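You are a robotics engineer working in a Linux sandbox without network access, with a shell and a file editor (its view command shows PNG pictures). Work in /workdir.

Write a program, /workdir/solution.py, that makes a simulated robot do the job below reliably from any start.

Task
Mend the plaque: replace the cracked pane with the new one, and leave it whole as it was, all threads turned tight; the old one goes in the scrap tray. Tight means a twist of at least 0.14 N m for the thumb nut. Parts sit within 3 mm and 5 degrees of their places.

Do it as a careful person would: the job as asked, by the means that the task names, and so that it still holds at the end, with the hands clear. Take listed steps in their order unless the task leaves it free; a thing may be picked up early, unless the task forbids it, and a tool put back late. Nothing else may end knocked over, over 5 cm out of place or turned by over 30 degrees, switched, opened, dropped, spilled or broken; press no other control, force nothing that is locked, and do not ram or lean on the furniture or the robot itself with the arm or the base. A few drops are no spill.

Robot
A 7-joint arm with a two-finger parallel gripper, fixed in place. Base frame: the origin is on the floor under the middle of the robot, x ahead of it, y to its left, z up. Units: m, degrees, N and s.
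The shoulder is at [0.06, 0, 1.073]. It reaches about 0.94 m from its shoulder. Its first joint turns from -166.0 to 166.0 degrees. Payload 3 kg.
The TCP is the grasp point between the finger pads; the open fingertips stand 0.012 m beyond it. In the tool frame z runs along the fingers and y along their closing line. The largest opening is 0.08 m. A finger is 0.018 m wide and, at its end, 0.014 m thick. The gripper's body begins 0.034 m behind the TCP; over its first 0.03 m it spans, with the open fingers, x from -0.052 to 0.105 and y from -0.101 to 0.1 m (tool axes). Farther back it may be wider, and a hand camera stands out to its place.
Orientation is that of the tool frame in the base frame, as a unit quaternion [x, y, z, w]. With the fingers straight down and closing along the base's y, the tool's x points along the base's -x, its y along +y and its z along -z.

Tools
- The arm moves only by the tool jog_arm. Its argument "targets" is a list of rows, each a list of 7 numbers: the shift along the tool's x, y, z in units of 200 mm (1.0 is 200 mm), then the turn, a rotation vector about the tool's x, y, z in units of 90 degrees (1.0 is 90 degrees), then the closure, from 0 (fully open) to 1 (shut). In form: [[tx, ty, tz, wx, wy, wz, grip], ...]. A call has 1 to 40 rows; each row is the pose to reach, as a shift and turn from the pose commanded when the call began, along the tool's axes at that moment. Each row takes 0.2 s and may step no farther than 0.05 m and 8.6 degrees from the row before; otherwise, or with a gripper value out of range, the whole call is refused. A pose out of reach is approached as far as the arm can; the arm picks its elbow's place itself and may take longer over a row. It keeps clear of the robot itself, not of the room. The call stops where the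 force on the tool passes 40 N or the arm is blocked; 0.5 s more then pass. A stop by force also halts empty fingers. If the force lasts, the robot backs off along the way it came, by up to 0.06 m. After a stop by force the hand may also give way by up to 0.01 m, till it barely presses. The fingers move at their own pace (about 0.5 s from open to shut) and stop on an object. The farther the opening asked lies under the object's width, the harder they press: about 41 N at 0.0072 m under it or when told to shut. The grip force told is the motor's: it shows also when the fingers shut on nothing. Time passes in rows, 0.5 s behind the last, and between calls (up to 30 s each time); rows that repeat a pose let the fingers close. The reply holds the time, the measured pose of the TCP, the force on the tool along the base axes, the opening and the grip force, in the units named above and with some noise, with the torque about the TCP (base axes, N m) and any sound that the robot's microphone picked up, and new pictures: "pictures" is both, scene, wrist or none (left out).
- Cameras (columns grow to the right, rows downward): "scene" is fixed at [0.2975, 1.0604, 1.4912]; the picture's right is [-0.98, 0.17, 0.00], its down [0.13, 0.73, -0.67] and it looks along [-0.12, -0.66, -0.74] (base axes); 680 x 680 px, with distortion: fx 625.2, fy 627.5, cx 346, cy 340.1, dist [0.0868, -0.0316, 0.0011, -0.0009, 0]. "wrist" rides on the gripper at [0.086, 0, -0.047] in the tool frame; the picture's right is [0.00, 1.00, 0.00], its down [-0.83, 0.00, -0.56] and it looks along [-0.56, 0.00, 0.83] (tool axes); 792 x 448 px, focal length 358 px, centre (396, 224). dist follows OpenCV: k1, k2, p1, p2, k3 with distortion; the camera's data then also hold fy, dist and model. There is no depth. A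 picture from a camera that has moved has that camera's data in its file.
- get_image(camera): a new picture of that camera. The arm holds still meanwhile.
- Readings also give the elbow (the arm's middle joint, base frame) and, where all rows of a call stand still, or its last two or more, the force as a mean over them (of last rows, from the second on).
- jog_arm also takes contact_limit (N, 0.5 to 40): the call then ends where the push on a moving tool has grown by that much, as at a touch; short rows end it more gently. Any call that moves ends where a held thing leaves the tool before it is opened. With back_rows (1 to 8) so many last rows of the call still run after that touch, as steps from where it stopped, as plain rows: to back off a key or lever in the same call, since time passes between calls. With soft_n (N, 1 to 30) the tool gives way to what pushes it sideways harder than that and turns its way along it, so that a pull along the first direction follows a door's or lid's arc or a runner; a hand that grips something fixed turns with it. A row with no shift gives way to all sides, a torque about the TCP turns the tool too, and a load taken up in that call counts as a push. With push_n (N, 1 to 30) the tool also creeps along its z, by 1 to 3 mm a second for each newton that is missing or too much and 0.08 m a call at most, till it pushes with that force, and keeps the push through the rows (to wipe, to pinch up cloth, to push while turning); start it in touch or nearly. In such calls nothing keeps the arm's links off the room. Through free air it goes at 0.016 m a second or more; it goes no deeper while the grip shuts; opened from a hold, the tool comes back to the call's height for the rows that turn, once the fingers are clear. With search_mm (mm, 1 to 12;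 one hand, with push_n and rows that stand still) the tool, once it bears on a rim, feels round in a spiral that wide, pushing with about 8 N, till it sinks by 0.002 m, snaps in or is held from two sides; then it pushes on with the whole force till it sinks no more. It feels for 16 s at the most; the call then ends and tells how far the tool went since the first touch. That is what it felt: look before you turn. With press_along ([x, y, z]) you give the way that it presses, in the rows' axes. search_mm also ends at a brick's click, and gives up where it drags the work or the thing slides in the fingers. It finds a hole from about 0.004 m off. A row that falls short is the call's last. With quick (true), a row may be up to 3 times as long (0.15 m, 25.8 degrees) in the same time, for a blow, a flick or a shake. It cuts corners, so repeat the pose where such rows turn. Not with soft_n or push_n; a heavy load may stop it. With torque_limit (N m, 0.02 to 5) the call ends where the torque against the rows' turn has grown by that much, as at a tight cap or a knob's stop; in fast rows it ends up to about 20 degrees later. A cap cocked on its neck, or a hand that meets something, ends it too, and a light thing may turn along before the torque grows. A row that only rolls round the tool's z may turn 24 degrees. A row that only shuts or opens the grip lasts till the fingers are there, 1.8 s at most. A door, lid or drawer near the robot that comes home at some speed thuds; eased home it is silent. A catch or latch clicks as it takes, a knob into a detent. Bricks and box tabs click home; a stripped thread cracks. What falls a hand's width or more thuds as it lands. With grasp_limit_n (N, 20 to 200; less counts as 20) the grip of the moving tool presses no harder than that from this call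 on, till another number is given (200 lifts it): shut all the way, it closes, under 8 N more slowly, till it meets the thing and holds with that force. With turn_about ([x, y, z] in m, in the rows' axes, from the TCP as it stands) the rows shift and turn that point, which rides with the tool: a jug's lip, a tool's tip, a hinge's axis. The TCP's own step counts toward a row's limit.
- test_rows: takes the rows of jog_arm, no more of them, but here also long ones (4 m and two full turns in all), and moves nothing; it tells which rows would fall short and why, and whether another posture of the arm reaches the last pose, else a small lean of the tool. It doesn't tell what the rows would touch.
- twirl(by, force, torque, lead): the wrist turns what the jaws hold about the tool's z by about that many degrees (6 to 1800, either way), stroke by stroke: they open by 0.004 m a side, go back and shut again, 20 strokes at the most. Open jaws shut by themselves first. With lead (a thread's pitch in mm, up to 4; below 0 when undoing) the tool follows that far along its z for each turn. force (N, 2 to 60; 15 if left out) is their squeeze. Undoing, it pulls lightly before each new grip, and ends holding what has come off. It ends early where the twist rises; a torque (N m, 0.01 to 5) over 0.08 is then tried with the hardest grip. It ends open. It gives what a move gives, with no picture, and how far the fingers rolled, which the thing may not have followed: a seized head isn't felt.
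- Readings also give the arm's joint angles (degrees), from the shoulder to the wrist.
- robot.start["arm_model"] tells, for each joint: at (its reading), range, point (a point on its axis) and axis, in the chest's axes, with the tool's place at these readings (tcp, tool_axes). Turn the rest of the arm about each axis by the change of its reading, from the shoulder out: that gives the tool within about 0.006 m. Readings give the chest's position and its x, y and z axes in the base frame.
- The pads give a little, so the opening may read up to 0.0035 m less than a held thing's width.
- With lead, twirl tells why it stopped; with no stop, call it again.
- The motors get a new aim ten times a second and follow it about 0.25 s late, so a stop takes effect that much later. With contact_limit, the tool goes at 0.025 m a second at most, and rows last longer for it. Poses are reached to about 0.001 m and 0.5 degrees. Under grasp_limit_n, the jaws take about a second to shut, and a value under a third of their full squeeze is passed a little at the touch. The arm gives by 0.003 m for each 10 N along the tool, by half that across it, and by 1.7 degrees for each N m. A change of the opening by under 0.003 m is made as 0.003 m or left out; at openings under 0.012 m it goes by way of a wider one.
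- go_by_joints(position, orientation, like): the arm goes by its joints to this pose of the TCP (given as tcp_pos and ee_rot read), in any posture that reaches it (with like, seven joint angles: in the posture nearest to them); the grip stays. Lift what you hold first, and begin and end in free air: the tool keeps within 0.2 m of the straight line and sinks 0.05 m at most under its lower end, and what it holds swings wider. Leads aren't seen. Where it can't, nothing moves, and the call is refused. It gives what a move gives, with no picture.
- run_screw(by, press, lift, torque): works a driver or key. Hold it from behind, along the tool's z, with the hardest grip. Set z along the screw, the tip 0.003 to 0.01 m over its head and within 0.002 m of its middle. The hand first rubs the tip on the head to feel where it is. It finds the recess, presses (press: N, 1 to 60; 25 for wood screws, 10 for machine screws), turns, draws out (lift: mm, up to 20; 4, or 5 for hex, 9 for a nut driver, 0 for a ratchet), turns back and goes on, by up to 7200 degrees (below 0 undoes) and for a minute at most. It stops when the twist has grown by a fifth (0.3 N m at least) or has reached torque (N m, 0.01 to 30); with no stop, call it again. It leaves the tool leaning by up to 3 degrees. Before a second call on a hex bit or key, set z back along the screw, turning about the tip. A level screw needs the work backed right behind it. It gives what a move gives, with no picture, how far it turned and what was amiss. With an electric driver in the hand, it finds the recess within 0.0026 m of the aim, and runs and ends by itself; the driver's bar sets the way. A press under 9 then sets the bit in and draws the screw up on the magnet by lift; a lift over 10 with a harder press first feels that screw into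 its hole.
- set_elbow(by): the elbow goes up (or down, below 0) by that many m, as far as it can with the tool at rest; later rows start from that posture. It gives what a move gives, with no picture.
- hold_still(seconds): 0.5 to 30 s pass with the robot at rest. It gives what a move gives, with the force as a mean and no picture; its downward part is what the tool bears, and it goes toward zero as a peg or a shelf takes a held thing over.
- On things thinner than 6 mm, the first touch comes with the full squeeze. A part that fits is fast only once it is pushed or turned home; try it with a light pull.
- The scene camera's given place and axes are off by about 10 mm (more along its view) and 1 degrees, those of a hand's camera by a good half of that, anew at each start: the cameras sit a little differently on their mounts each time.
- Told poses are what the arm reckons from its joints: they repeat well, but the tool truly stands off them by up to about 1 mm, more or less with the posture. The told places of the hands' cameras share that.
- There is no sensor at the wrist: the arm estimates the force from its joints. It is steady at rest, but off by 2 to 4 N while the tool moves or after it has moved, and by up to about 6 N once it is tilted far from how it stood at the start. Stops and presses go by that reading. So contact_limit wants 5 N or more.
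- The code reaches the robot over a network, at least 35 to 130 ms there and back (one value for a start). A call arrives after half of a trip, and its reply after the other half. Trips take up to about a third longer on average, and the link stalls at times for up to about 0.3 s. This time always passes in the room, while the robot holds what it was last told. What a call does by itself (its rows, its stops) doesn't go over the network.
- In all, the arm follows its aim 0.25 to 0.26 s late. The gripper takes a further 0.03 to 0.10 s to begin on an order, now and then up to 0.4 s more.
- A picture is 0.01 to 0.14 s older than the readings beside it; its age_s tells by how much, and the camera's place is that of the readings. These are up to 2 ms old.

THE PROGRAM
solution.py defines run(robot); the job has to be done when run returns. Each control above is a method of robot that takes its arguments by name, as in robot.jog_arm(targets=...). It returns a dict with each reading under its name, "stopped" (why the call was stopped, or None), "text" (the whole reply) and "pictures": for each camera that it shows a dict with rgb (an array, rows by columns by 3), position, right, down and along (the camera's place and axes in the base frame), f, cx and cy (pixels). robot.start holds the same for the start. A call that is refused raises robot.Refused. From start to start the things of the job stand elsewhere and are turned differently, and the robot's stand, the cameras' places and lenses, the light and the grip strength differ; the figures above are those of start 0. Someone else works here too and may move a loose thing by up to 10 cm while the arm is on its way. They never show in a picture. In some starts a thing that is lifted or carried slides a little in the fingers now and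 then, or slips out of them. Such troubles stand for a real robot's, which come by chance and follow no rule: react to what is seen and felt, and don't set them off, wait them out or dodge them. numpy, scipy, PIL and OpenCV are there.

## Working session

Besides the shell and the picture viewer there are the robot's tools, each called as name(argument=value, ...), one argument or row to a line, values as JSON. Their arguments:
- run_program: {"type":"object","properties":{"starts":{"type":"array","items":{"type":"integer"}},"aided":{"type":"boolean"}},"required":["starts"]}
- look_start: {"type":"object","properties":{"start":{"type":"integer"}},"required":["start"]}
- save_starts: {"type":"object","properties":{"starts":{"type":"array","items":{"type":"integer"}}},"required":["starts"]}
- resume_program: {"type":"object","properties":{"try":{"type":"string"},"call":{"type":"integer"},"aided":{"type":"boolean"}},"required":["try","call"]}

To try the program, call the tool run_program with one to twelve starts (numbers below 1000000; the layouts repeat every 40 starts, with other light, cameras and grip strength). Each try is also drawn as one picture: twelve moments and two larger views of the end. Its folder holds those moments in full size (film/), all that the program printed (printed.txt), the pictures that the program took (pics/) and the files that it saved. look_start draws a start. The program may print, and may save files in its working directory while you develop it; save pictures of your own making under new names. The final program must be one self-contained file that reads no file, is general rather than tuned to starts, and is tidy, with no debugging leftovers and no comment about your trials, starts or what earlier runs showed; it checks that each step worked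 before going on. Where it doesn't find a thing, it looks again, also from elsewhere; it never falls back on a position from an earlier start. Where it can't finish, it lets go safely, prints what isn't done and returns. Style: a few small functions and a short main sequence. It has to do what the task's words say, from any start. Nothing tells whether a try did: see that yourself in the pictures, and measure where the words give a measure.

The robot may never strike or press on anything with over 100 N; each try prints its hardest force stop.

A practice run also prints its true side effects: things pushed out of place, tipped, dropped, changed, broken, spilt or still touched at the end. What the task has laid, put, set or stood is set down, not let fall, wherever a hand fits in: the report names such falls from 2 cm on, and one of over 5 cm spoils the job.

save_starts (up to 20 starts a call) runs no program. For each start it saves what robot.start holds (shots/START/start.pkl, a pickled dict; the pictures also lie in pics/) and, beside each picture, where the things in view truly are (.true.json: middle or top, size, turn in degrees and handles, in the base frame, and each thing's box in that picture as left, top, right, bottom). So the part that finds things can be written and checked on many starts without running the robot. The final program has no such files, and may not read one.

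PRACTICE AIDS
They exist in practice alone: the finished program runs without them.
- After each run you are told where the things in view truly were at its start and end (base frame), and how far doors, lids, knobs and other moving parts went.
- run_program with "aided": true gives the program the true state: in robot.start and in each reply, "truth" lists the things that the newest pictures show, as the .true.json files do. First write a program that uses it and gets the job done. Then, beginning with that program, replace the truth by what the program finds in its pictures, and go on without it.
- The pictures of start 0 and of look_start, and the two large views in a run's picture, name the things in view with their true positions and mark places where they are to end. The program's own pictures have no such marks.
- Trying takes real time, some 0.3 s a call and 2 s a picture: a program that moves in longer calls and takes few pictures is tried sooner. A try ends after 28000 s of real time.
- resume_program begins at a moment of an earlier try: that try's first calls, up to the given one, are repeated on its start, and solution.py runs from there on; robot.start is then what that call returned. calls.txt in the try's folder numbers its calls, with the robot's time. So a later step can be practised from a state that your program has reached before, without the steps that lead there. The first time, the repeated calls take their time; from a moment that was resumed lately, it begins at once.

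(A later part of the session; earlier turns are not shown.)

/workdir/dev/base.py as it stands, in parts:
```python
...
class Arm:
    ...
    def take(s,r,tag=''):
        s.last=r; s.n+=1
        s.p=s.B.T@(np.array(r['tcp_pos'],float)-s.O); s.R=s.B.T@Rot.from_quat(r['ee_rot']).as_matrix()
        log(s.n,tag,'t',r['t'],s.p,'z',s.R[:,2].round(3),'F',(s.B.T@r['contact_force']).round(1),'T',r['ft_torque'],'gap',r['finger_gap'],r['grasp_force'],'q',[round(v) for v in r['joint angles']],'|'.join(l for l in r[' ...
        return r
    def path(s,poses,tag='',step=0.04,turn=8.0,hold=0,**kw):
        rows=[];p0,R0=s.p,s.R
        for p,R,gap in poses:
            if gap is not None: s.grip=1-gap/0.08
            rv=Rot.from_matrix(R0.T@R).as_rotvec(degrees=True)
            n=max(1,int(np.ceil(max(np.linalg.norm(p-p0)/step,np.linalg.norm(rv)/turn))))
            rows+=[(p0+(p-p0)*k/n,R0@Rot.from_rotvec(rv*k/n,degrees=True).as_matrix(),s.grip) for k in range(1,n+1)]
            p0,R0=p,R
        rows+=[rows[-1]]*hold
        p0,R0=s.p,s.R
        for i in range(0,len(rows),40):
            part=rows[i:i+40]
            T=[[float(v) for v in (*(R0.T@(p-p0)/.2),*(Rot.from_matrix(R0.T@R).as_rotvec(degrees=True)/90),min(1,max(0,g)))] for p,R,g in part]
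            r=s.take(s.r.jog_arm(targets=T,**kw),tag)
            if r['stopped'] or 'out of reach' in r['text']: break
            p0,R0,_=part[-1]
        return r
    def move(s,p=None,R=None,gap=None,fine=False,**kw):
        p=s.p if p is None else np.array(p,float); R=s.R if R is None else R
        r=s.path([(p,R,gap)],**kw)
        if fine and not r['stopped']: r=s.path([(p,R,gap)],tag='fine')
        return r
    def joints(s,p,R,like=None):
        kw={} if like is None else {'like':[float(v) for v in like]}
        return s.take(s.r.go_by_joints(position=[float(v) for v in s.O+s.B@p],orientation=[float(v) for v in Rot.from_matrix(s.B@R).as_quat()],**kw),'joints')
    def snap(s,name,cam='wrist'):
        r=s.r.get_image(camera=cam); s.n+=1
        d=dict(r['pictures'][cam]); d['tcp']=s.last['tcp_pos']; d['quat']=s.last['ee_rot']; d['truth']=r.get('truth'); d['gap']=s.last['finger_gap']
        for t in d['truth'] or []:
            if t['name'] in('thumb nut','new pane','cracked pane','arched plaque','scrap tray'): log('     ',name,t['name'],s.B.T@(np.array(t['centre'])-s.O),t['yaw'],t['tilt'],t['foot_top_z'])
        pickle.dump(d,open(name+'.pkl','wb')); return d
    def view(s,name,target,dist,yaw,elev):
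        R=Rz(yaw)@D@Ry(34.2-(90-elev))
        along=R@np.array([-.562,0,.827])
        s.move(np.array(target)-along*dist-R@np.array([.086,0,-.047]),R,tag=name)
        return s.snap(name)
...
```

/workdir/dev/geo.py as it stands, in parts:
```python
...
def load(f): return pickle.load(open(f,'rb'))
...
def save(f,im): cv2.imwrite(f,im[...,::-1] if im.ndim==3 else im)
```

```bash
cd /workdir; R=$(ls -d runs/* | tail -1); grep -v -e pane -e tray -e 'nut \[-' $R/log.txt | grep -v 'nut \[0.000'
```

```text
0 start t 0.0 [-0.2464 -0.3657  1.0452] z [ 0.003  0.    -1.   ] F [-0.   0.3  0. ] T [-0.01, -0.03, 0.03] gap 0.08 0.0 q [56, -6, 55, 126, 5, 57, 108] 
1  t 3.0 [ 0.0484 -0.0701  0.8499] z [-0.004 -0.002 -1.   ] F [1.1 1.4 0.5] T [0.02, 0.08, -0.06] gap 0.0399 0.1 q [35, 21, 29, 131, -19, 32, -12] 
2  t 4.0 [ 0.0479 -0.0712  0.8003] z [ 0.006  0.004 -1.   ] F [0.4 3.9 1.6] T [-0.16, 0.28, -0.02] gap 0.0399 0.1 q [39, 28, 24, 130, -26, 27, -6] 
3 fine t 4.7 [ 0.0483 -0.0704  0.7999] z [-0.002 -0.002 -1.   ] F [0.8 3.  1.2] T [-0.17, 0.2, 0.02] gap 0.0399 0.0 q [39, 28, 24, 129, -25, 27, -7] 
      a thumb nut [ 0.0479 -0.0705  0.765 ] -45.0 0 [0.758, 0.773]
      a arched plaque [-0.0002  0.0002  0.742 ] -45.0 0 [0.72, 0.764]
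5  t 6.0 [ 0.0482 -0.0697  0.7727] z [-0.002 -0.002 -1.   ] F [0.9 4.2 2.2] T [-0.21, 0.3, 0.16] gap 0.0399 0.1 q [41, 32, 21, 128, -28, 24, -5] 
6 fine t 6.8 [ 0.0475 -0.0713  0.7723] z [-0.002 -0.002 -1.   ] F [0.8 3.  0.1] T [-0.03, 0.2, 0.11] gap 0.0399 0.1 q [41, 32, 21, 128, -28, 24, -5] 
      b thumb nut [ 0.0479 -0.0705  0.765 ] -45.0 0 [0.758, 0.773]
      b arched plaque [-0.0002  0.0002  0.742 ] -45.0 0 [0.72, 0.764]
8 twirl t 31.5 [ 0.0479 -0.0711  0.7732] z [-0.004  0.004 -1.   ] F [1.5 2.1 0.5] T [-0.07, 0.2, -0.06] gap 0.0344 0.1 q [12, 46, 49, 125, -61, 38, -165] mean force: [2.56, 0.35, 0.44]|fingers rolled: -360.0|strokes: 3
dict_keys(['stopped', 'text', 't', 'tcp_pos', 'ee_rot', 'contact_force', 'mean force', 'ft_torque', 'finger_gap', 'grasp_force', 'joint angles', 'elbow', 'chest position', 'chest axes', 'fingers rolled', 'strokes', 'truth', 'pictures'])
      c0 thumb nut [ 0.0479 -0.0705  0.766 ] -60.0 0 [0.759, 0.774]
      c0 arched plaque [ 0.0005 -0.0005  0.742 ] -45.0 0 [0.72, 0.764]
10 twirl t 62.3 [ 0.0485 -0.0713  0.7746] z [-0.008 -0.002 -1.   ] F [-0.8  2.2 -0.6] T [-0.1, 0.01, -0.08] gap 0.0344 0.1 q [12, 46, 50, 125, -60, 38, -166] mean force: [1.08, 2.07, -0.62]|fingers rolled: -360.0|strokes: 3
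      c1 thumb nut [ 0.0486 -0.0712  0.767 ] -60.0 0 [0.76, 0.775]
      c1 arched plaque [ 0.0005 -0.0005  0.742 ] -45.0 0 [0.72, 0.764]
12 twirl t 93.2 [ 0.0485 -0.071   0.776 ] z [-0.008  0.002 -1.   ] F [ 1.   2.3 -0.2] T [-0.11, 0.1, -0.03] gap 0.0344 0.0 q [12, 45, 50, 125, -60, 38, -166] mean force: [2.3, 0.89, -0.19]|fingers rolled: -360.0|strokes: 3
      c2 thumb nut [ 0.0486 -0.0712  0.768 ] -60.0 0 [0.761, 0.776]
      c2 arched plaque [ 0.0005 -0.0005  0.742 ] -45.0 0 [0.72, 0.764]
14 twirl t 124.2 [ 0.0482 -0.0711  0.7774] z [-0.016  0.004 -1.   ] F [ 0.5  1.1 -0.4] T [-0.06, -0.01, -0.03] gap 0.0344 0.0 q [11, 45, 50, 125, -60, 38, -166] mean force: [1.06, 0.31, -0.46]|fingers rolled: -360.0|strokes: 3
      c3 thumb nut [ 0.0486 -0.0712  0.769 ] -60.0 0 [0.762, 0.777]
      c3 arched plaque [ 0.0005 -0.0005  0.742 ] -45.0 0 [0.72, 0.764]
16 twirl t 155.3 [ 0.0484 -0.0713  0.7792] z [-0.016 -0.    -1.   ] F [1.1 2.1 0.1] T [-0.01, 0.04, -0.09] gap 0.0344 0.1 q [10, 46, 50, 125, -60, 38, -166] mean force: [2.13, 0.69, 0.03]|fingers rolled: -360.0|strokes: 3
      c4 thumb nut [ 0.0486 -0.0712  0.77  ] -60.0 0 [0.763, 0.778]
      c4 arched plaque [ 0.0005 -0.0005  0.742 ] -45.0 0 [0.72, 0.764]
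18 twirl t 185.8 [ 0.0486 -0.071   0.7805] z [-0.018 -0.    -1.   ] F [1.  2.4 0. ] T [-0.03, 0.18, -0.11] gap 0.0344 0.0 q [10, 45, 51, 125, -60, 38, -167] mean force: [2.38, 1.01, 0.03]|fingers rolled: -360.0|strokes: 3
      c5 thumb nut [ 0.0486 -0.0698  0.771 ] -60.0 0 [0.764, 0.779]
      c5 arched plaque [ 0.0005 -0.0005  0.742 ] -45.0 0 [0.72, 0.764]
20 twirl t 202.4 [ 0.0494 -0.0711  0.7858] z [-0.025 -0.001 -1.   ] F [1.1 1.6 0.2] T [0.0, 0.15, -0.05] gap 0.0214 20.5 q [6, 48, 55, 125, -63, 41, -196] fingers rolled: -210.0|strokes: 2|stopped: it has come off its thread and is still held
      c6 thumb nut [ 0.0493 -0.0705  0.776 ] 151.0 2 [0.768, 0.784]
      c6 arched plaque [ 0.0005 -0.0005  0.742 ] -45.0 0 [0.72, 0.764]
22  t 204.4 [ 0.0491 -0.0711  0.8161] z [-0.025 -0.001 -1.   ] F [-0.1  1.2 -2. ] T [-0.06, -0.01, -0.15] gap 0.0403 0.1 q [3, 45, 59, 127, -59, 43, -198] 
      d thumb nut [ 0.0556 -0.0769  0.769 ] 152.0 25 [0.756, 0.783]
      d arched plaque [ 0.0005 -0.0005  0.742 ] -45.0 0 [0.72, 0.764]
24 e t 206.6 [ 0.0483 -0.0682  0.8168] z [-0.03  -0.021 -0.999] F [ 1.3  1.1 -2.5] T [-0.01, 0.06, 0.07] gap 0.0403 0.0 q [-10, 80, 79, 123, -85, 74, -209] out of reach, approached as far as the arm can: row 3 (row 3: joint 7 at its end (1 is at the shoulder); short by 0.001 m and 3.0 degrees)
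      e thumb nut [ 0.0556 -0.0769  0.769 ] 152.0 25 [0.756, 0.783]
      e arched plaque [ 0.0005 -0.0005  0.742 ] -45.0 0 [0.72, 0.764]
```

```bash
cd /workdir; cat > dev/m.py <<'E'
import sys,glob,pickle,numpy as np
from PIL import Image
R=sys.argv[1]
R=sorted(glob.glob('/workdir/runs/*'))[int(R)] if R.startswith('-') else glob.glob(f'/workdir/runs/{R}*')[0]
cols=int(sys.argv[2]); ims=[Image.fromarray(pickle.load(open(f'{R}/{n}.pkl','rb'))['rgb']) for n in sys.argv[3:]]
w=max(i.width for i in ims); h=max(i.height for i in ims)
M=Image.new('RGB',(cols*w,-(-len(ims)//cols)*h))
for k,i in enumerate(ims): M.paste(i,((k%cols)*w,(k//cols)*h))
M.save('/workdir/pics/m.jpg',quality=92)
E
python3 dev/m.py -1 2 b c6 d e
```

```text
(no output)
```

View /workdir/pics/m.jpg

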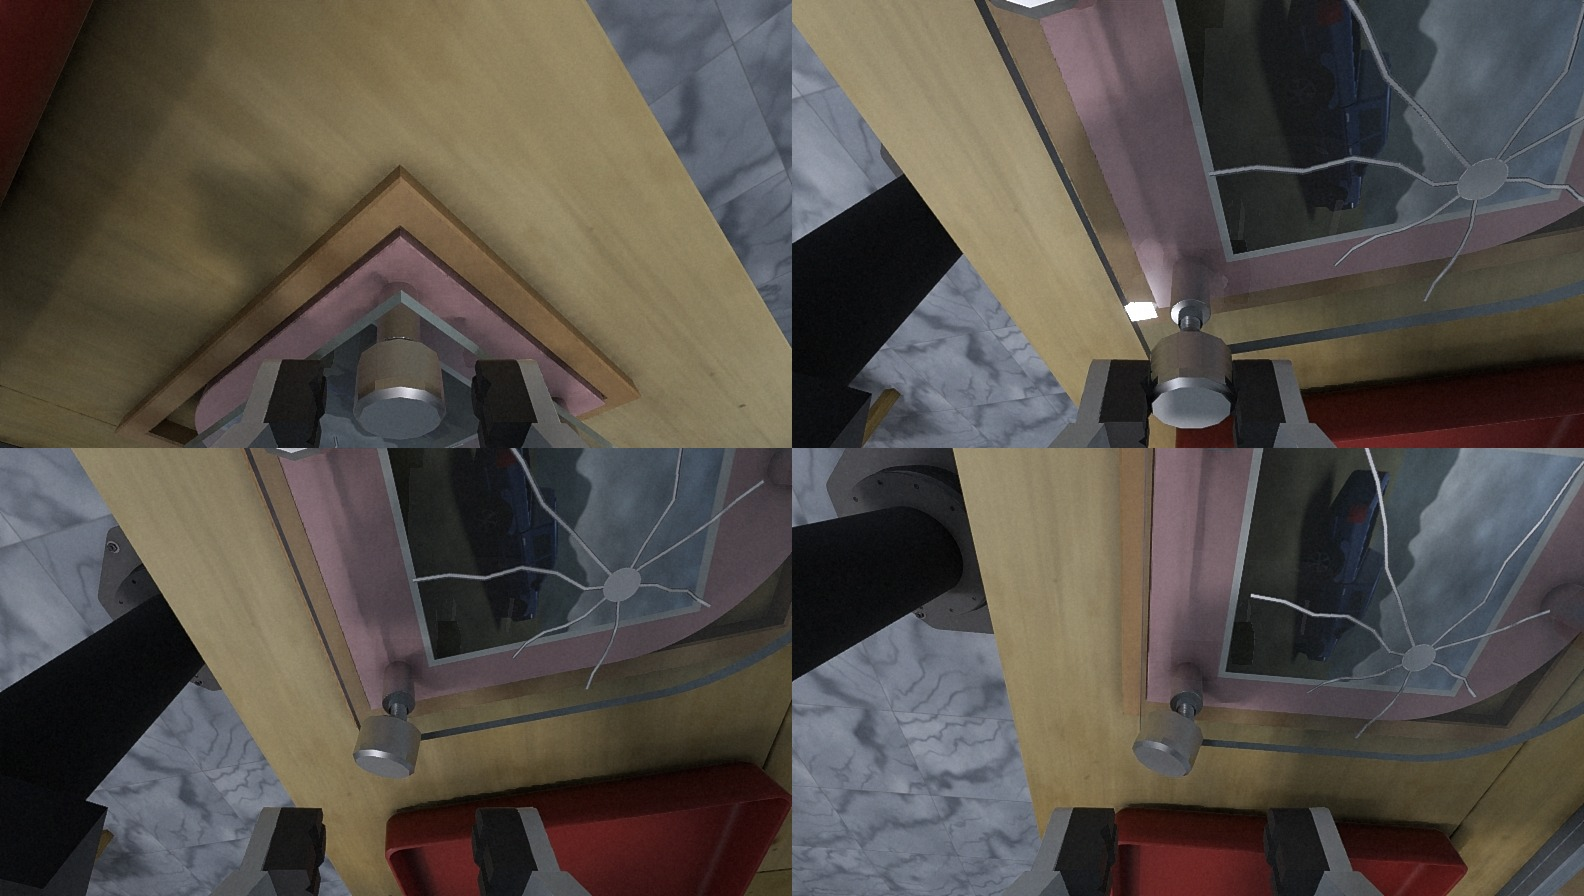

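```bash
cd /workdir; cat > dev/kin.py <<'E'
import numpy as np,pickle,json
from scipy.spatial.transform import Rotation as Rot
np.set_printoptions(precision=3,suppress=True,linewidth=150)
def Rz(d): return Rot.from_euler('z',d,degrees=True).as_matrix()
def Rx(d): return Rot.from_euler('x',d,degrees=True).as_matrix()
def Ry(d): return Rot.from_euler('y',d,degrees=True).as_matrix()
class Kin:
    def __init__(s,st):
        m=st['arm_model']; s.at=np.array(m['at']); s.lim=np.array(m['range']); c=np.array(st['chest position'])
        s.pt=np.array(m['point'])+c; s.ax=np.array(m['axis']); s.ax/=np.linalg.norm(s.ax,axis=1)[:,None]; s.tcp=np.array(m['tcp'])+c
        s.R0=Rot.from_matrix(np.array(m['tool_axes']).T).as_matrix()
    def fk(s,q):
        Rs=Rot.from_rotvec(s.ax*np.radians(q-s.at)[:,None]).as_matrix()
        R=np.eye(3);t=np.zeros(3);P=[];A=[]
        for i in range(7):
            P.append(R@s.pt[i]+t);A.append(R@s.ax[i])
            t=t+R@(s.pt[i]-Rs[i]@s.pt[i]);R=R@Rs[i]
        return R@s.tcp+t,R@s.R0,np.array(P),np.array(A)
    def ik(s,p,R,q,n=60,centre=0.0):
        q=np.array(q,float)
        mid=s.lim.mean(1);half=(s.lim[:,1]-s.lim[:,0])/2
        for k in range(n):
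            p1,R1,P,A=s.fk(q)
            e=np.r_[p-p1,.3*Rot.from_matrix(R@R1.T).as_rotvec()]
            if np.linalg.norm(e)<1e-4 and (not centre or k>n*.7): break
            J=np.vstack([np.cross(A,p1-P).T,.3*A.T])
            Ji=J.T@np.linalg.inv(J@J.T+1e-4*np.eye(6))
            dq=np.degrees(Ji@e)
            if centre and k<n*.7:
                g=np.exp(-(q-s.lim[:,0])/15)-np.exp(-(s.lim[:,1]-q)/15)
                dq+=(np.eye(7)-Ji@J)@g*centre
            dq*=min(1,20/np.abs(dq).max())
            q=np.clip(q+dq,s.lim[:,0],s.lim[:,1])
        return q,np.linalg.norm(e)
    def margin(s,q): return np.minimum(q-s.lim[:,0],s.lim[:,1]-q).min()
def tilt(theta,side):
    # tool z forward and down by theta, camera to +X (side=1) or -X
    z=np.array([0,np.cos(np.radians(theta)),-np.sin(np.radians(theta))]);x=np.array([side,0,0.]);return np.c_[x,np.cross(z,x),z]
def layout(s):
    t=json.load(open(f'/workdir/shots/{s}/pics/000_scene.true.json'))['things']
    c=[x for x in t if x['name']=='cracked pane'][0]
    return np.array(c['centre'])*[1,1,0],Rz(c['yaw'])
K=Kin(pickle.load(open('/workdir/shots/0/start.pkl','rb')))
E
cat > dev/t.py <<'E'
from kin import *
seen={}
for s in range(40):
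    O,B=layout(s); k=tuple((B.T@O).round(2)); seen.setdefault(k,[]).append(s)
for k,v in sorted(seen.items()): print(np.array(k),v)
rng=np.random.default_rng(0)
for s in (10,14,5):
  O,B=layout(s)
  for side in(1,-1):
    for th,p in((22,[0,-.075,.815]),):
        sols=[]
        for i in range(40):
            q,e=K.ik(O+B@p,B@tilt(th,side),rng.uniform(K.lim[:,0],K.lim[:,1]),n=120,centre=30)
            if e<1e-3 and not any(np.abs(q-x).max()<25 for x in sols): sols.append(q)
        print(s,side,th)
        for q in sorted(sols,key=lambda q:-K.margin(q))[:6]:
            P=K.fk(q)[2]; print('   ',q.round(0),round(K.margin(q)),'elbow',B.T@(P[3]-O),'wrist',B.T@(P[5]-O))
E
cd dev; python3 t.py
```

```text
[-0.24  0.61  0.  ] [4]
[-0.24  0.66  0.  ] [11, 21, 30]
[-0.19  0.61  0.  ] [0]
[-0.19  0.66  0.  ] [8, 18, 27]
[-0.19  0.71  0.  ] [6, 15, 25, 34, 37]
[-0.14  0.61  0.  ] [10, 20, 29]
[-0.14  0.71  0.  ] [1, 9, 19, 28]
[-0.14  0.76  0.  ] [14, 24, 33, 36]
[-0.09  0.66  0.  ] [13, 23, 32]
[-0.09  0.71  0.  ] [2, 3]
[-0.09  0.76  0.  ] [16, 26, 35, 38, 39]
[-0.04  0.66  0.  ] [5]
[-0.04  0.71  0.  ] [12, 22, 31]
[-0.04  0.76  0.  ] [7, 17]
10 1 22
    [ -64.  -33.  140.  140. -147.   45.  101.] 17 elbow [-0.014 -0.445  1.304] wrist [-0.016 -0.235  0.973]
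    [  59.   25.   12.  143. -150.   59.   78.] 14 elbow [ 0.117 -0.372  1.327] wrist [ 0.018 -0.235  0.973]
    [-143.  -28. -148.  144. -153.   63.   70.] 11 elbow [ 0.169 -0.352  1.318] wrist [ 0.029 -0.236  0.97 ]
    [ 154.   79.  -64.  132. -164.   21. -196.] 0 elbow [-0.141 -0.602  1.096] wrist [-0.085 -0.258  0.914]
10 -1 22
    [ 107.   29.  -32.  141. -147.   48.  -85.] 17 elbow [ 0.013 -0.428  1.315] wrist [-0.009 -0.234  0.974]
    [ -48.  -44.  127.  138. -148.   38.  -66.] 16 elbow [-0.07  -0.49   1.266] wrist [-0.036 -0.237  0.967]
    [  78.   24.   -6.  142. -149.   55.  -95.] 15 elbow [ 0.077 -0.391  1.327] wrist [ 0.008 -0.234  0.974]
    [-143.  -28. -149.  144. -153.   63. -109.] 11 elbow [ 0.168 -0.352  1.318] wrist [ 0.029 -0.236  0.97 ]
14 1 22
    [ -83.  -45.  146.  112. -154.   33.  100.] 10 elbow [-0.004 -0.514  1.248] wrist [-0.015 -0.234  0.973]
    [  62.   37.    2.  115. -154.   43.   76.] 10 elbow [ 0.105 -0.471  1.274] wrist [ 0.021 -0.235  0.972]
    [-146.  -42. -150.  117. -157.   50.   60.] 7 elbow [ 0.194 -0.449  1.259] wrist [ 0.044 -0.238  0.963]
14 -1 22
    [  67.   38.   -4.  115. -154.   41. -101.] 10 elbow [ 0.089 -0.477  1.273] wrist [ 0.016 -0.235  0.973]
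    [ -73.  -51.  137.  111. -155.   29.  -70.] 9 elbow [-0.041 -0.534  1.225] wrist [-0.031 -0.236  0.969]
    [-146.  -42. -151.  117. -157.   50. -120.] 7 elbow [ 0.193 -0.449  1.259] wrist [ 0.044 -0.238  0.963]
5 1 22
5 -1 22
```

```bash
cd /workdir; cat > dev/t.py <<'E'
from kin import *
seeds=[[60,30,0,130,-120,50,-95],[60,30,0,130,0,-10,-130],[60,30,0,130,120,40,0]]
for s in (4,11,10,6,14,13,16,5,12,7):
  O,B=layout(s)
  print(s,B.T@O)
  for psi in (0,15,25,35):
    out=[]
    for sd in seeds[:2]:
      q=np.array(sd,float); q[0]=np.degrees(np.arctan2(O[1],O[0]-.06)); m=[]
      for th,p in((18,[0,-.08,.805]),(25,[0,-.08,.80]),(35,[0,-.08,.79]),(45,[0,-.08,.775]),(55,[0,-.08,.76])):
        R=tilt(th,-1); R=R@Ry(-psi)
        q,e=K.ik(O+B@p,B@R,q,n=80,centre=30); m.append((K.margin(q) if e<1e-3 else -1,q[4],q[5]))
      m=np.array(m).round().astype(int); out.append(f'm{m[:,0]} q5{m[:,1]} q6{m[:,2]}')
    print('   ',psi,R[:,2].round(2),' | '.join(out))
E
cd dev; python3 t.py
```

```text
4 [-0.24  0.61  0.  ]
    0 [ 0.    0.57 -0.82] m[30 31 32 37 49] q5[-134 -133 -132 -127 -115] q6[57 47 36 27 20] | m[ 3  1  2  5 11] q5[ 24  11  -6 -22 -42] q6[-30 -32 -31 -28 -22]
    15 [ 0.26  0.55 -0.79] m[45 46 48 50 52] q5[-114 -112 -107 -100  -90] q6[65 57 47 39 35] | m[46 47 48 50 52] q5[-106 -109 -105  -99  -89] q6[50 51 43 37 33]
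    25 [ 0.42  0.52 -0.74] m[50 50 51 53 53] q5[-102 -100  -95  -89  -82] q6[71 65 57 51 48] | m[50 50 51 53 52] q5[-94 -96 -93 -87 -80] q6[58 59 53 49 47]
    35 [ 0.57  0.47 -0.67] m[56 56 56 58 49] q5[-92 -90 -86 -81 -76] q6[78 73 68 63 62] | m[54 56 56 58 49] q5[-82 -85 -82 -78 -74] q6[65 67 64 61 60]
11 [-0.24  0.66  0.  ]
    0 [ 0.    0.57 -0.82] m[28 28 31 39 51] q5[-136 -136 -133 -125 -110] q6[52 42 32 24 18] | m[ 2  1  2  6 14] q5[ 19   6 -11 -28 -52] q6[-31 -32 -31 -27 -19]
    15 [ 0.26  0.55 -0.79] m[48 51 55 57 52] q5[-116 -113 -107  -98  -88] q6[60 52 43 36 33] | m[44 54 55 58 52] q5[-106 -109 -105  -97  -87] q6[42 45 39 34 32]
    25 [ 0.42  0.52 -0.74] m[57 57 58 60 47] q5[-104 -101  -95  -88  -81] q6[67 61 54 49 47] | m[52 57 58 60 47] q5[-93 -96 -92 -86 -79] q6[52 54 50 46 46]
    35 [ 0.57  0.47 -0.67] m[56 57 57 55 44] q5[-94 -91 -86 -81 -76] q6[75 70 65 62 61] | m[53 56 57 55 44] q5[-81 -85 -83 -78 -74] q6[60 63 61 59 60]
10 [-0.14  0.61  0.  ]
    0 [ 0.    0.57 -0.82] m[18 16 16 21 33] q5[-146 -148 -148 -143 -131] q6[57 48 39 32 25] | m[-1 -1 -1 -1 -1] q5[ 13   5  -3 -12 -30] q6[-33 -33 -33 -33 -33]
    15 [ 0.26  0.55 -0.79] m[35 36 39 42 45] q5[-125 -124 -121 -115 -104] q6[63 53 41 32 25] | m[ 7 10 10 12 19] q5[ 25   9 -12 -32 -67] q6[-22 -23 -23 -21 -14]
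    25 [ 0.42  0.52 -0.74] m[39 39 41 43 45] q5[-113 -110 -106 -100  -91] q6[68 60 50 43 38] | m[40 40 41 43 45] q5[-104 -107 -104  -98  -90] q6[50 52 46 40 36]
    35 [ 0.57  0.47 -0.67] m[43 43 44 46 49] q5[-101  -99  -95  -89  -83] q6[74 68 61 55 52] | m[44 44 44 46 49] q5[-91 -94 -91 -87 -81] q6[58 60 55 51 50]
6 [-0.19  0.71  0.  ]
    0 [ 0.    0.57 -0.82] m[20 19 23 33 49] q5[-144 -145 -141 -131 -112] q6[47 38 31 23 16] | m[-1 -1 -1  3 12] q5[ 12   2 -12 -29 -54] q6[-33 -33 -33 -30 -21]
    15 [ 0.26  0.55 -0.79] m[41 45 52 60 48] q5[-123 -119 -112 -102  -89] q6[55 45 36 30 29] | m[ 2 10 19 51 48] q5[  3 -12 -42 -95 -85] q6[-14 -15 -14  18  24]
    25 [ 0.42  0.52 -0.74] m[54 58 59 58 43] q5[-110 -106 -100  -91  -83] q6[62 55 47 43 43] | m[51 57 59 58 43] q5[ -98 -101  -96  -89  -81] q6[44 47 43 40 41]
    35 [ 0.57  0.47 -0.67] m[55 56 56 52 40] q5[-99 -96 -90 -84 -78] q6[70 64 59 56 57] | m[50 55 56 52 40] q5[-85 -89 -86 -81 -77] q6[52 56 54 53 55]
14 [-0.14   0.759  0.   ]
    0 [ 0.    0.57 -0.82] m[12 11 17 31 47] q5[-152 -153 -147 -133 -110] q6[42 37 31 22 14] | m[-1 -1 -1  2 13] q5[  9   0 -13 -33 -62] q6[-33 -33 -33 -31 -20]
    15 [ 0.26  0.55 -0.79] m[35 39 47 56 42] q5[-129 -125 -117 -105  -90] q6[48 39 30 24 25] | m[ 1  9 15 44 42] q5[ 11  -5 -30 -97 -87] q6[-20 -21 -18  11  22]
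    25 [ 0.42  0.52 -0.74] m[48 53 57 55 38] q5[-116 -111 -103  -93  -84] q6[56 48 41 37 39] | m[47 54 56 55 38] q5[-103 -106 -100  -91  -83] q6[38 40 37 35 38]
    35 [ 0.57  0.47 -0.67] m[53 54 54 49 36] q5[-104 -100  -93  -86  -80] q6[64 58 53 51 53] | m[47 52 54 49 36] q5[-89 -92 -89 -83 -79] q6[46 50 48 48 52]
13 [-0.09  0.66  0.  ]
    0 [ 0.    0.57 -0.82] m[ 9  6  8 18 32] q5[-155 -158 -156 -146 -132] q6[52 45 39 34 25] | m[-1 -1 -1 -1 -1] q5[ 12   3  -5 -14 -33] q6[-33 -33 -33 -33 -33]
    15 [ 0.26  0.55 -0.79] m[30 31 34 42 50] q5[-134 -133 -130 -122 -108] q6[57 46 35 27 21] | m[ 2  2  3  7 15] q5[ 21   7 -11 -29 -55] q6[-31 -31 -30 -26 -18]
    25 [ 0.42  0.52 -0.74] m[42 43 45 48 50] q5[-120 -118 -113 -105  -94] q6[62 53 43 36 32] | m[ 3 10 18 49 50] q5[  8  -7 -34 -97 -89] q6[-14 -15 -15  18  25]
    35 [ 0.57  0.47 -0.67] m[46 46 48 50 49] q5[-108 -105 -100  -94  -86] q6[69 62 54 49 46] | m[47 47 48 50 49] q5[ -97 -100  -97  -91  -84] q6[49 52 48 45 44]
16 [-0.09  0.76  0.  ]
    0 [ 0.    0.57 -0.82] m[ 5  3 11 26 46] q5[-159 -161 -153 -138 -116] q6[43 39 34 25 13] | m[-1 -1 -1 -1  8] q5[  8  -1 -11 -28 -55] q6[-33 -33 -33 -33 -25]
    15 [ 0.26  0.55 -0.79] m[29 32 38 51 44] q5[-135 -132 -126 -113  -95] q6[47 37 28 22 21] | m[ 2  6  8 14 45] q5[ 14   0 -21 -47 -91] q6[-27 -27 -25 -19  16]
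    25 [ 0.42  0.52 -0.74] m[43 48 55 57 40] q5[-121 -116 -109  -98  -87] q6[54 45 37 32 33] | m[-1  8 48 55 40] q5[-14 -30 -98 -93 -85] q6[-12 -12  19  26  31]
    35 [ 0.57  0.47 -0.67] m[55 56 56 52 37] q5[-109 -105  -98  -90  -83] q6[62 55 49 46 48] | m[47 53 55 51 37] q5[-95 -98 -94 -87 -82] q6[43 46 44 43 46]
5 [-0.04  0.66  0.  ]
    0 [ 0.    0.57 -0.82] m[ 1 -1 -1 10 24] q5[-163 -164 -164 -154 -140] q6[52 48 41 38 27] | m[-1 -1 -1 -1 -1] q5[ 15   4  -7 -19 -32] q6[-33 -33 -33 -33 -33]
    15 [ 0.26  0.55 -0.79] m[18 17 18 25 37] q5[-146 -147 -146 -139 -127] q6[55 45 37 30 23] | m[-1 -1 -1 -1  1] q5[ 14   4  -5 -16 -37] q6[-33 -33 -33 -33 -32]
    25 [ 0.42  0.52 -0.74] m[32 34 37 43 45] q5[-132 -130 -127 -121 -109] q6[60 48 36 28 22] | m[ 3  3  4  7 14] q5[ 21   8 -10 -28 -52] q6[-30 -30 -29 -26 -19]
    35 [ 0.57  0.47 -0.67] m[37 38 40 43 45] q5[-119 -116 -111 -104  -95] q6[66 56 46 38 34] | m[ 1  7 15 44 45] q5[  3  -9 -36 -96 -90] q6[-12 -14 -13  19  26]
12 [-0.04   0.709  0.   ]
    0 [ 0.    0.57 -0.82] m[ 0 -1  4 17 34] q5[-164 -164 -160 -147 -130] q6[48 43 40 32 20] | m[-1 -1 -1 -1 -1] q5[ 11   1  -8 -21 -41] q6[-33 -33 -33 -33 -33]
    15 [ 0.26  0.55 -0.79] m[23 23 27 37 51] q5[-141 -141 -137 -127 -110] q6[51 41 32 25 18] | m[-1 -1 -1  4 13] q5[ 14   3 -11 -30 -56] q6[-33 -33 -33 -29 -20]
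    25 [ 0.42  0.52 -0.74] m[37 40 46 55 50] q5[-127 -124 -118 -109  -96] q6[56 46 36 29 27] | m[ 1  8 13 18 51] q5[ 15   0 -23 -54 -91] q6[-21 -21 -20 -15  20]
    35 [ 0.57  0.47 -0.67] m[49 51 53 55 45] q5[-115 -111 -105  -97  -88] q6[63 55 47 42 41] | m[50 52 53 56 45] q5[-102 -105 -101  -94  -86] q6[41 45 41 39 39]
7 [-0.04  0.76  0.  ]
    0 [ 0.    0.57 -0.82] m[-1 -1  7 22 43] q5[-164 -164 -157 -142 -121] q6[44 40 36 26 12] | m[-1 -1 -1 -1  4] q5[  8  -1 -11 -26 -53] q6[-33 -33 -33 -33 -29]
    15 [ 0.26  0.55 -0.79] m[23 24 30 42 47] q5[-141 -140 -134 -122 -101] q6[46 37 29 21 17] | m[-1 -1  2  8 44] q5[ 14   1 -17 -38 -97] q6[-33 -33 -31 -25  11]
    25 [ 0.42  0.52 -0.74] m[37 41 49 57 42] q5[-127 -123 -115 -104  -91] q6[52 42 33 28 28] | m[ 0  7 16 49 42] q5[ 10  -6 -33 -97 -88] q6[-19 -19 -17  16  25]
    35 [ 0.57  0.47 -0.67] m[50 54 58 54 38] q5[-114 -110 -103  -94  -86] q6[59 52 45 41 42] | m[47 54 56 54 38] q5[-101 -104  -99  -92  -84] q6[40 43 40 39 41]
```

```bash
cd /workdir; python3 - <<'E'
s=open('dev/base.py').read()
s=s.replace("""            if r['stopped'] or 'out of reach' in r['text']: break
            p0,R0,_=part[-1]
""","""            if r['stopped'] or 'out of reach' in r['text'] or 'push_n' in kw or 'soft_n' in kw: break
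            p0,R0,_=part[-1]; s.p,s.R=p0,R0
""")
s=s.replace("if t['name'] in('thumb nut','new pane','cracked pane','arched plaque','scrap tray')","if t['name'] in WATCH")
s+='''
WATCH=['thumb nut']
def tilt(theta,psi=15):
    z=np.array([0,np.cos(np.radians(theta)),-np.sin(np.radians(theta))]);x=np.array([1,0,0.]);return np.c_[x,np.cross(z,x),z]@Ry(psi)
'''
open('dev/base.py','w').write(s)
E
cat > dev/e2.py <<'E'
def run(robot):
    a=Arm(robot,np.array([.297,.5657,0]),Rz(-45))
    for n,park in (((.048,-.0705),(.115,-.06)),((-.048,-.0705),(.115,0)),((0,.0695),(.115,.06))):
        R=D
        a.joints(np.array([*n,.85]),R,[60,30,0,110,0,40,20])
        a.move([*n,.79],R,gap=.036)
        a.move([*n,.7725],R,step=.01)
        for k in range(3):
            r=a.take(robot.twirl(by=-1800,force=20,lead=-1.0,torque=1.0),'twirl')
            if r['grasp_force']>3: break
        a.grip=1
        R=Rz(np.degrees(np.arctan2(a.R[1,0],a.R[0,0]))+90)@D
        a.path([(a.p+[0,0,.02],a.R,0),(np.array([*park,.805]),Rz(90)@D,0),(np.array([*park,.745]),Rz(90)@D,0)],grasp_limit_n=30)
        a.move([*park,.73],step=.002,contact_limit=6)
        a.move(gap=.036)
        a.move([*park,.85])
    a.view('e',[0.03,0,.76],.2,0,70)
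    a.view('f',[0.048,-.07,.76],.115,0,45)
    a.move([0,-.08,.88],D)
    a.joints(np.array([0,-.09,.86]),tilt(45),[60,25,10,140,-115,50,80])
    a.move([0,-.09,.85],tilt(18),gap=.01)
    a.snap('g'); a.snap('h','scene')
    a.move([0,-.09,.815])
    a.move([0,-.09,.79],step=.001,contact_limit=6)
    a.snap('i','scene')
    a.move([0,-.09,.85])
E
cat dev/base.py dev/e2.py > solution.py
```

```text
(no output)
```

run_program(
  starts=[0],
  aided=true,
)

```text
start 0: the program ran to its end; ended at 551 s after 43 calls; force stops 0; side effects: none; picture: runs/005_start0/film.png
truly, at the start (base frame, m): new pane middle [0.155, 0.707, 0.752], turned -45.0 degrees; thumb nut middle [0.213, 0.55, 0.765], turned -45.0 degrees; thumb nut middle [0.281, 0.482, 0.765], turned -45.0 degrees; thumb nut middle [0.346, 0.615, 0.765], turned -45.0 degrees; cracked pane middle [0.297, 0.566, 0.756], turned -45.0 degrees; scrap top [0.467, 0.396, 0.724], turned -45.0 degrees
truly, at the end (base frame, m): new pane middle [0.155, 0.707, 0.752], turned -45.0 degrees; thumb nut middle [0.378, 0.485, 0.727], turned -135.0 degrees; thumb nut middle [0.336, 0.442, 0.727], turned -136.0 degrees; thumb nut middle [0.421, 0.527, 0.727], turned -137.0 degrees; cracked pane middle [0.298, 0.565, 0.756], turned -46.0 degrees; scrap top [0.467, 0.396, 0.724], turned -45.0 degrees; arched plaque middle [0.297, 0.566, 0.742], turned -45.0 degrees; scrap tray middle [0.467, 0.396, 0.733], turned -45.0 degrees; large picture frame middle [0.604, 0.676, 0.727], turned 138.0 degrees; grey frame glass middle [0.604, 0.676, 0.727], turned 138.0 degrees; spotted backing board middle [0.604, 0.676, 0.724], turned 138.0 degrees
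```

```bash
cd /workdir; R=$(ls -d runs/* | tail -1); sed 's/ T \[[^]]*\]//' $R/log.txt
```

```text
0 start t 0.0 [-0.2464 -0.3657  1.0452] z [ 0.003  0.    -1.   ] F [-0.   0.3  0. ] gap 0.08 0.0 q [56, -6, 55, 126, 5, 57, 108] 
1 joints t 2.9 [ 0.0486 -0.0701  0.8501] z [-0.001  0.003 -1.   ] F [-0.9  2.5  0.1] gap 0.08 0.1 q [72, 18, -7, 132, 4, 30, 17] 
2  t 4.3 [ 0.0477 -0.0708  0.7899] z [ 0.003 -0.003 -1.   ] F [-0.3  2.8  0.9] gap 0.0363 0.1 q [71, 27, -5, 130, 6, 24, 17] 
3  t 5.3 [ 0.0476 -0.0711  0.7726] z [ 0.003 -0.003 -1.   ] F [1.2 2.1 3.3] gap 0.0363 0.0 q [71, 30, -4, 129, 6, 22, 16] 
4 twirl t 68.5 [ 0.0478 -0.0711  0.7752] z [ 0.009  0.004 -1.   ] F [ 1.4  3.3 -0.3] gap 0.0344 0.0 q [12, 46, 50, 125, -61, 39, -190] mean force: [3.31, 1.23, -0.4]|fingers rolled: -970.0|strokes: 6
5 twirl t 138.6 [ 0.0487 -0.0715  0.778 ] z [ 0.011  0.013 -1.   ] F [ 0.8 -0.6 -0.2] gap 0.0344 0.1 q [10, 46, 51, 125, -63, 40, -189] mean force: [0.25, -0.93, -0.21]|fingers rolled: -900.0|strokes: 6
6 twirl t 168.2 [ 0.0485 -0.0714  0.7843] z [ 0.007  0.014 -1.   ] F [ 1.2  1.2 -2. ] gap 0.0214 19.7 q [9, 46, 53, 126, -63, 41, -190] fingers rolled: -360.0|strokes: 3|stopped: it has come off its thread and is still held
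7  t 173.6 [ 0.1148 -0.06    0.7448] z [ 0.002  0.001 -1.   ] F [0.3 2.7 1.3] gap 0.0214 24.1 q [29, 37, 24, 128, -39, 23, -50] 
8  t 175.7 [ 0.1149 -0.06    0.7351] z [ 0.001 -0.002 -1.   ] F [0.9 2.6 1. ] gap 0.0214 24.5 q [30, 38, 23, 127, -40, 22, -49] stopped in row 8: the force on the tool changed by as much as was asked; the commanded pose now lies on the row's line, as far along as the tool got
9  t 176.9 [ 0.1148 -0.0601  0.7351] z [ 0.001 -0.002 -1.   ] F [0.4 2.6 0.4] gap 0.0363 0.1 q [30, 38, 23, 127, -40, 22, -48] mean force: [2.24, 1.5, 0.52]
10  t 178.1 [ 0.1148 -0.061   0.8503] z [ 0.002  0.001 -1.   ] F [-1.2  0.1  1.4] gap 0.0363 0.0 q [18, 22, 38, 132, -25, 32, -59] 
11 joints t 181.0 [-0.0485 -0.0706  0.8499] z [ 0.  0. -1.] F [ 2.6  2.9 -0.2] gap 0.0363 0.0 q [70, 23, 4, 123, -3, 34, 32] 
12  t 181.9 [-0.0477 -0.0706  0.7905] z [-0.001 -0.002 -1.   ] F [1.5 2.6 1.2] gap 0.0363 0.1 q [70, 31, 4, 122, -4, 27, 32] 
13  t 182.9 [-0.0473 -0.0705  0.7728] z [-0.001 -0.002 -1.   ] F [2.4 1.3 1.7] gap 0.0363 0.0 q [71, 34, 3, 121, -4, 26, 32] 
14 twirl t 245.9 [-0.0479 -0.0711  0.7754] z [ 0.005  0.004 -1.   ] F [ 0.5 -0.6 -0.3] gap 0.0344 0.1 q [23, 51, 51, 116, -61, 44, -192] mean force: [-0.14, -0.84, -0.29]|fingers rolled: -980.0|strokes: 6
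15 twirl t 316.0 [-0.0478 -0.0711  0.7789] z [ 0.001  0.009 -1.   ] F [0.4 0.5 0.7] gap 0.0344 0.0 q [22, 52, 52, 117, -62, 45, -192] mean force: [0.63, 0.16, 0.69]|fingers rolled: -900.0|strokes: 6
16 twirl t 345.6 [-0.0478 -0.0709  0.7847] z [-0.006  0.004 -1.   ] F [ 0.4  2.4 -2.4] gap 0.0214 20.0 q [21, 51, 53, 117, -61, 45, -193] fingers rolled: -360.0|strokes: 3|stopped: it has come off its thread and is still held
17  t 351.2 [ 0.1138 -0.0001  0.7455] z [ 0.004 -0.    -1.   ] F [ 1.8  1.6 -0.2] gap 0.0214 24.1 q [31, 42, 24, 116, -34, 29, -55] 
18  t 353.1 [0.1146 0.     0.7358] z [ 0.003 -0.003 -1.   ] F [1.1 1.5 0.4] gap 0.0214 23.8 q [32, 43, 23, 115, -35, 28, -55] stopped in row 7: the force on the tool changed by as much as was asked; the commanded pose now lies on the row's line, as far along as the tool got
19  t 354.1 [0.1146 0.     0.7357] z [ 0.003 -0.003 -1.   ] F [1.1 1.6 0.1] gap 0.0363 0.0 q [32, 43, 23, 115, -35, 28, -55] mean force: [1.96, 0.39, 0.17]
20  t 355.2 [ 0.1155 -0.001   0.8497] z [ 0.004 -0.    -1.   ] F [ 1.2  1.5 -1. ] gap 0.0363 0.0 q [24, 29, 33, 120, -26, 38, -61] 
21 joints t 357.9 [0.0001 0.0691 0.8497] z [ 0.002 -0.001 -1.   ] F [ 3.2  0.6 -0.6] gap 0.0363 0.2 q [65, 38, 0, 97, 0, 45, 20] 
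22  t 359.0 [-0.0006  0.0702  0.7902] z [ 0.002 -0.001 -1.   ] F [ 1.8  2.7 -0.2] gap 0.0363 0.1 q [65, 45, 0, 95, 0, 40, 20] 
23  t 360.0 [-0.0003  0.07    0.7726] z [ 0.002 -0.001 -1.   ] F [1.3 1.9 1.6] gap 0.0363 0.0 q [65, 47, 0, 95, 0, 39, 20] 
24 twirl t 424.8 [-0.0005  0.0682  0.7767] z [ 0.009 -0.005 -1.   ] F [1.7 3.  0.4] gap 0.0344 0.0 q [28, 60, 45, 92, -52, 52, -192] mean force: [3.41, 0.92, 0.26]|fingers rolled: -960.0|strokes: 6
25 twirl t 495.9 [0.0008 0.0684 0.7789] z [ 0.006  0.001 -1.   ] F [ 1.7  1.  -1.1] gap 0.0344 0.2 q [27, 60, 46, 92, -52, 52, -192] mean force: [2.0, -0.4, -1.21]|fingers rolled: -900.0|strokes: 6
26 twirl t 525.9 [0.0007 0.0686 0.7842] z [ 0.006  0.003 -1.   ] F [ 0.9  0.9 -0.9] gap 0.0214 20.1 q [27, 59, 46, 92, -52, 52, -192] fingers rolled: -360.0|strokes: 3|stopped: it has come off its thread and is still held
27  t 530.9 [0.1145 0.0605 0.7461] z [ 0.004  0.002 -1.   ] F [0.5 1.2 0.6] gap 0.0214 24.0 q [35, 48, 21, 103, -29, 35, -62] 
28  t 532.9 [0.115  0.0602 0.7353] z [ 0.002  0.001 -1.   ] F [-0.   1.6  3.6] gap 0.0214 24.6 q [35, 49, 21, 102, -29, 34, -61] stopped in row 7: the force on the tool changed by as much as was asked; the commanded pose now lies on the row's line, as far along as the tool got
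29  t 533.9 [0.115  0.0602 0.7353] z [ 0.002  0.001 -1.   ] F [-0.1  1.7  3.4] gap 0.0363 0.0 q [35, 49, 21, 102, -29, 34, -61] mean force: [1.1, 1.24, 3.39]
30  t 535.0 [0.115  0.0595 0.8504] z [ 0.004 -0.    -1.   ] F [ 0.5  3.  -0.7] gap 0.0363 0.0 q [30, 36, 27, 107, -24, 43, -65] 
31 e t 538.1 [0.0295 0.004  0.882 ] z [-0.001 -0.249 -0.968] F [0.5 1.9 1.6] gap 0.0363 0.2 q [48, 32, 17, 102, -5, 61, 22] 
      e thumb nut [0.1143 0.0002 0.727 ] -135.0 0 [0.72, 0.735]
      e thumb nut [ 0.115  -0.0599  0.727 ] -136.0 0 [0.72, 0.735]
      e thumb nut [0.115  0.0603 0.727 ] -137.0 0 [0.72, 0.735]
33 f t 539.6 [ 0.0475 -0.0583  0.8125] z [-0.002  0.188 -0.982] F [ 0.8  1.  -0.3] gap 0.0363 0.0 q [58, 24, 5, 134, -24, 12, 40] 
      f thumb nut [0.1143 0.0002 0.727 ] -135.0 0 [0.72, 0.735]
      f thumb nut [ 0.115  -0.0599  0.727 ] -136.0 0 [0.72, 0.735]
      f thumb nut [0.115  0.0603 0.727 ] -137.0 0 [0.72, 0.735]
35  t 541.0 [-0.001  -0.0806  0.8802] z [ 0.001  0.002 -1.   ] F [ 2.1  2.2 -0.7] gap 0.0363 0.1 q [53, 16, 17, 129, -8, 35, 32] 
36 joints t 543.8 [ 0.0004 -0.0902  0.8602] z [ 0.259  0.684 -0.682] F [ 2.1  0.4 -1.4] gap 0.0363 0.2 q [93, 17, -17, 136, -96, 31, 37] 
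37  t 545.2 [-0.0003 -0.0894  0.8503] z [ 0.258  0.918 -0.301] F [ 4.4  0.8 -1. ] gap 0.0105 0.0 q [100, 24, -15, 138, -116, 58, 71] 
      g thumb nut [0.1143 0.0002 0.727 ] -135.0 0 [0.72, 0.735]
      g thumb nut [ 0.115  -0.0599  0.727 ] -136.0 0 [0.72, 0.735]
      g thumb nut [0.115  0.0603 0.727 ] -137.0 0 [0.72, 0.735]
      h thumb nut [0.1143 0.0002 0.727 ] -135.0 0 [0.72, 0.735]
      h thumb nut [ 0.115  -0.0599  0.727 ] -136.0 0 [0.72, 0.735]
      h thumb nut [0.115  0.0603 0.727 ] -137.0 0 [0.72, 0.735]
40  t 546.1 [-0.0002 -0.0904  0.8144] z [ 0.258  0.919 -0.299] F [ 3.5 -0.1 -1.7] gap 0.0105 0.0 q [101, 30, -15, 136, -116, 59, 75] 
41  t 549.7 [-0.0001 -0.09    0.803 ] z [ 0.259  0.917 -0.303] F [ 2.9 -0.2 -0.6] gap 0.0105 0.1 q [100, 32, -14, 135, -116, 59, 76] stopped in row 15: the force on the tool changed by as much as was asked; the commanded pose now lies on the row's line, as far along as the tool got
      i thumb nut [0.1143 0.0002 0.727 ] -135.0 0 [0.72, 0.735]
      i thumb nut [ 0.115  -0.0599  0.727 ] -136.0 0 [0.72, 0.735]
      i thumb nut [0.115  0.0603 0.727 ] -137.0 0 [0.72, 0.735]
43  t 550.8 [ 0.0006 -0.0899  0.8501] z [ 0.259  0.917 -0.303] F [ 1.6  0.2 -1.2] gap 0.0105 0.1 q [100, 24, -15, 138, -116, 58, 71] 
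```

```bash
cd /workdir; cat > dev/t.py <<'E'
from geo import *
C={k:load(f'../runs/005_start0/{k}.pkl') for k in 'efghi'}
a=cv2.resize(C['f']['rgb'][168:280,297:495],None,fx=4,fy=4,interpolation=cv2.INTER_CUBIC)
b=cv2.resize(C['i']['rgb'][230:454,100:496],None,fx=2,fy=2,interpolation=cv2.INTER_CUBIC)
save('../pics/m.jpg',np.vstack([np.hstack([C['e']['rgb'],a]),np.hstack([C['g']['rgb'],b])]))
E
cd dev; python3 t.py
```

```text
(no output)
```

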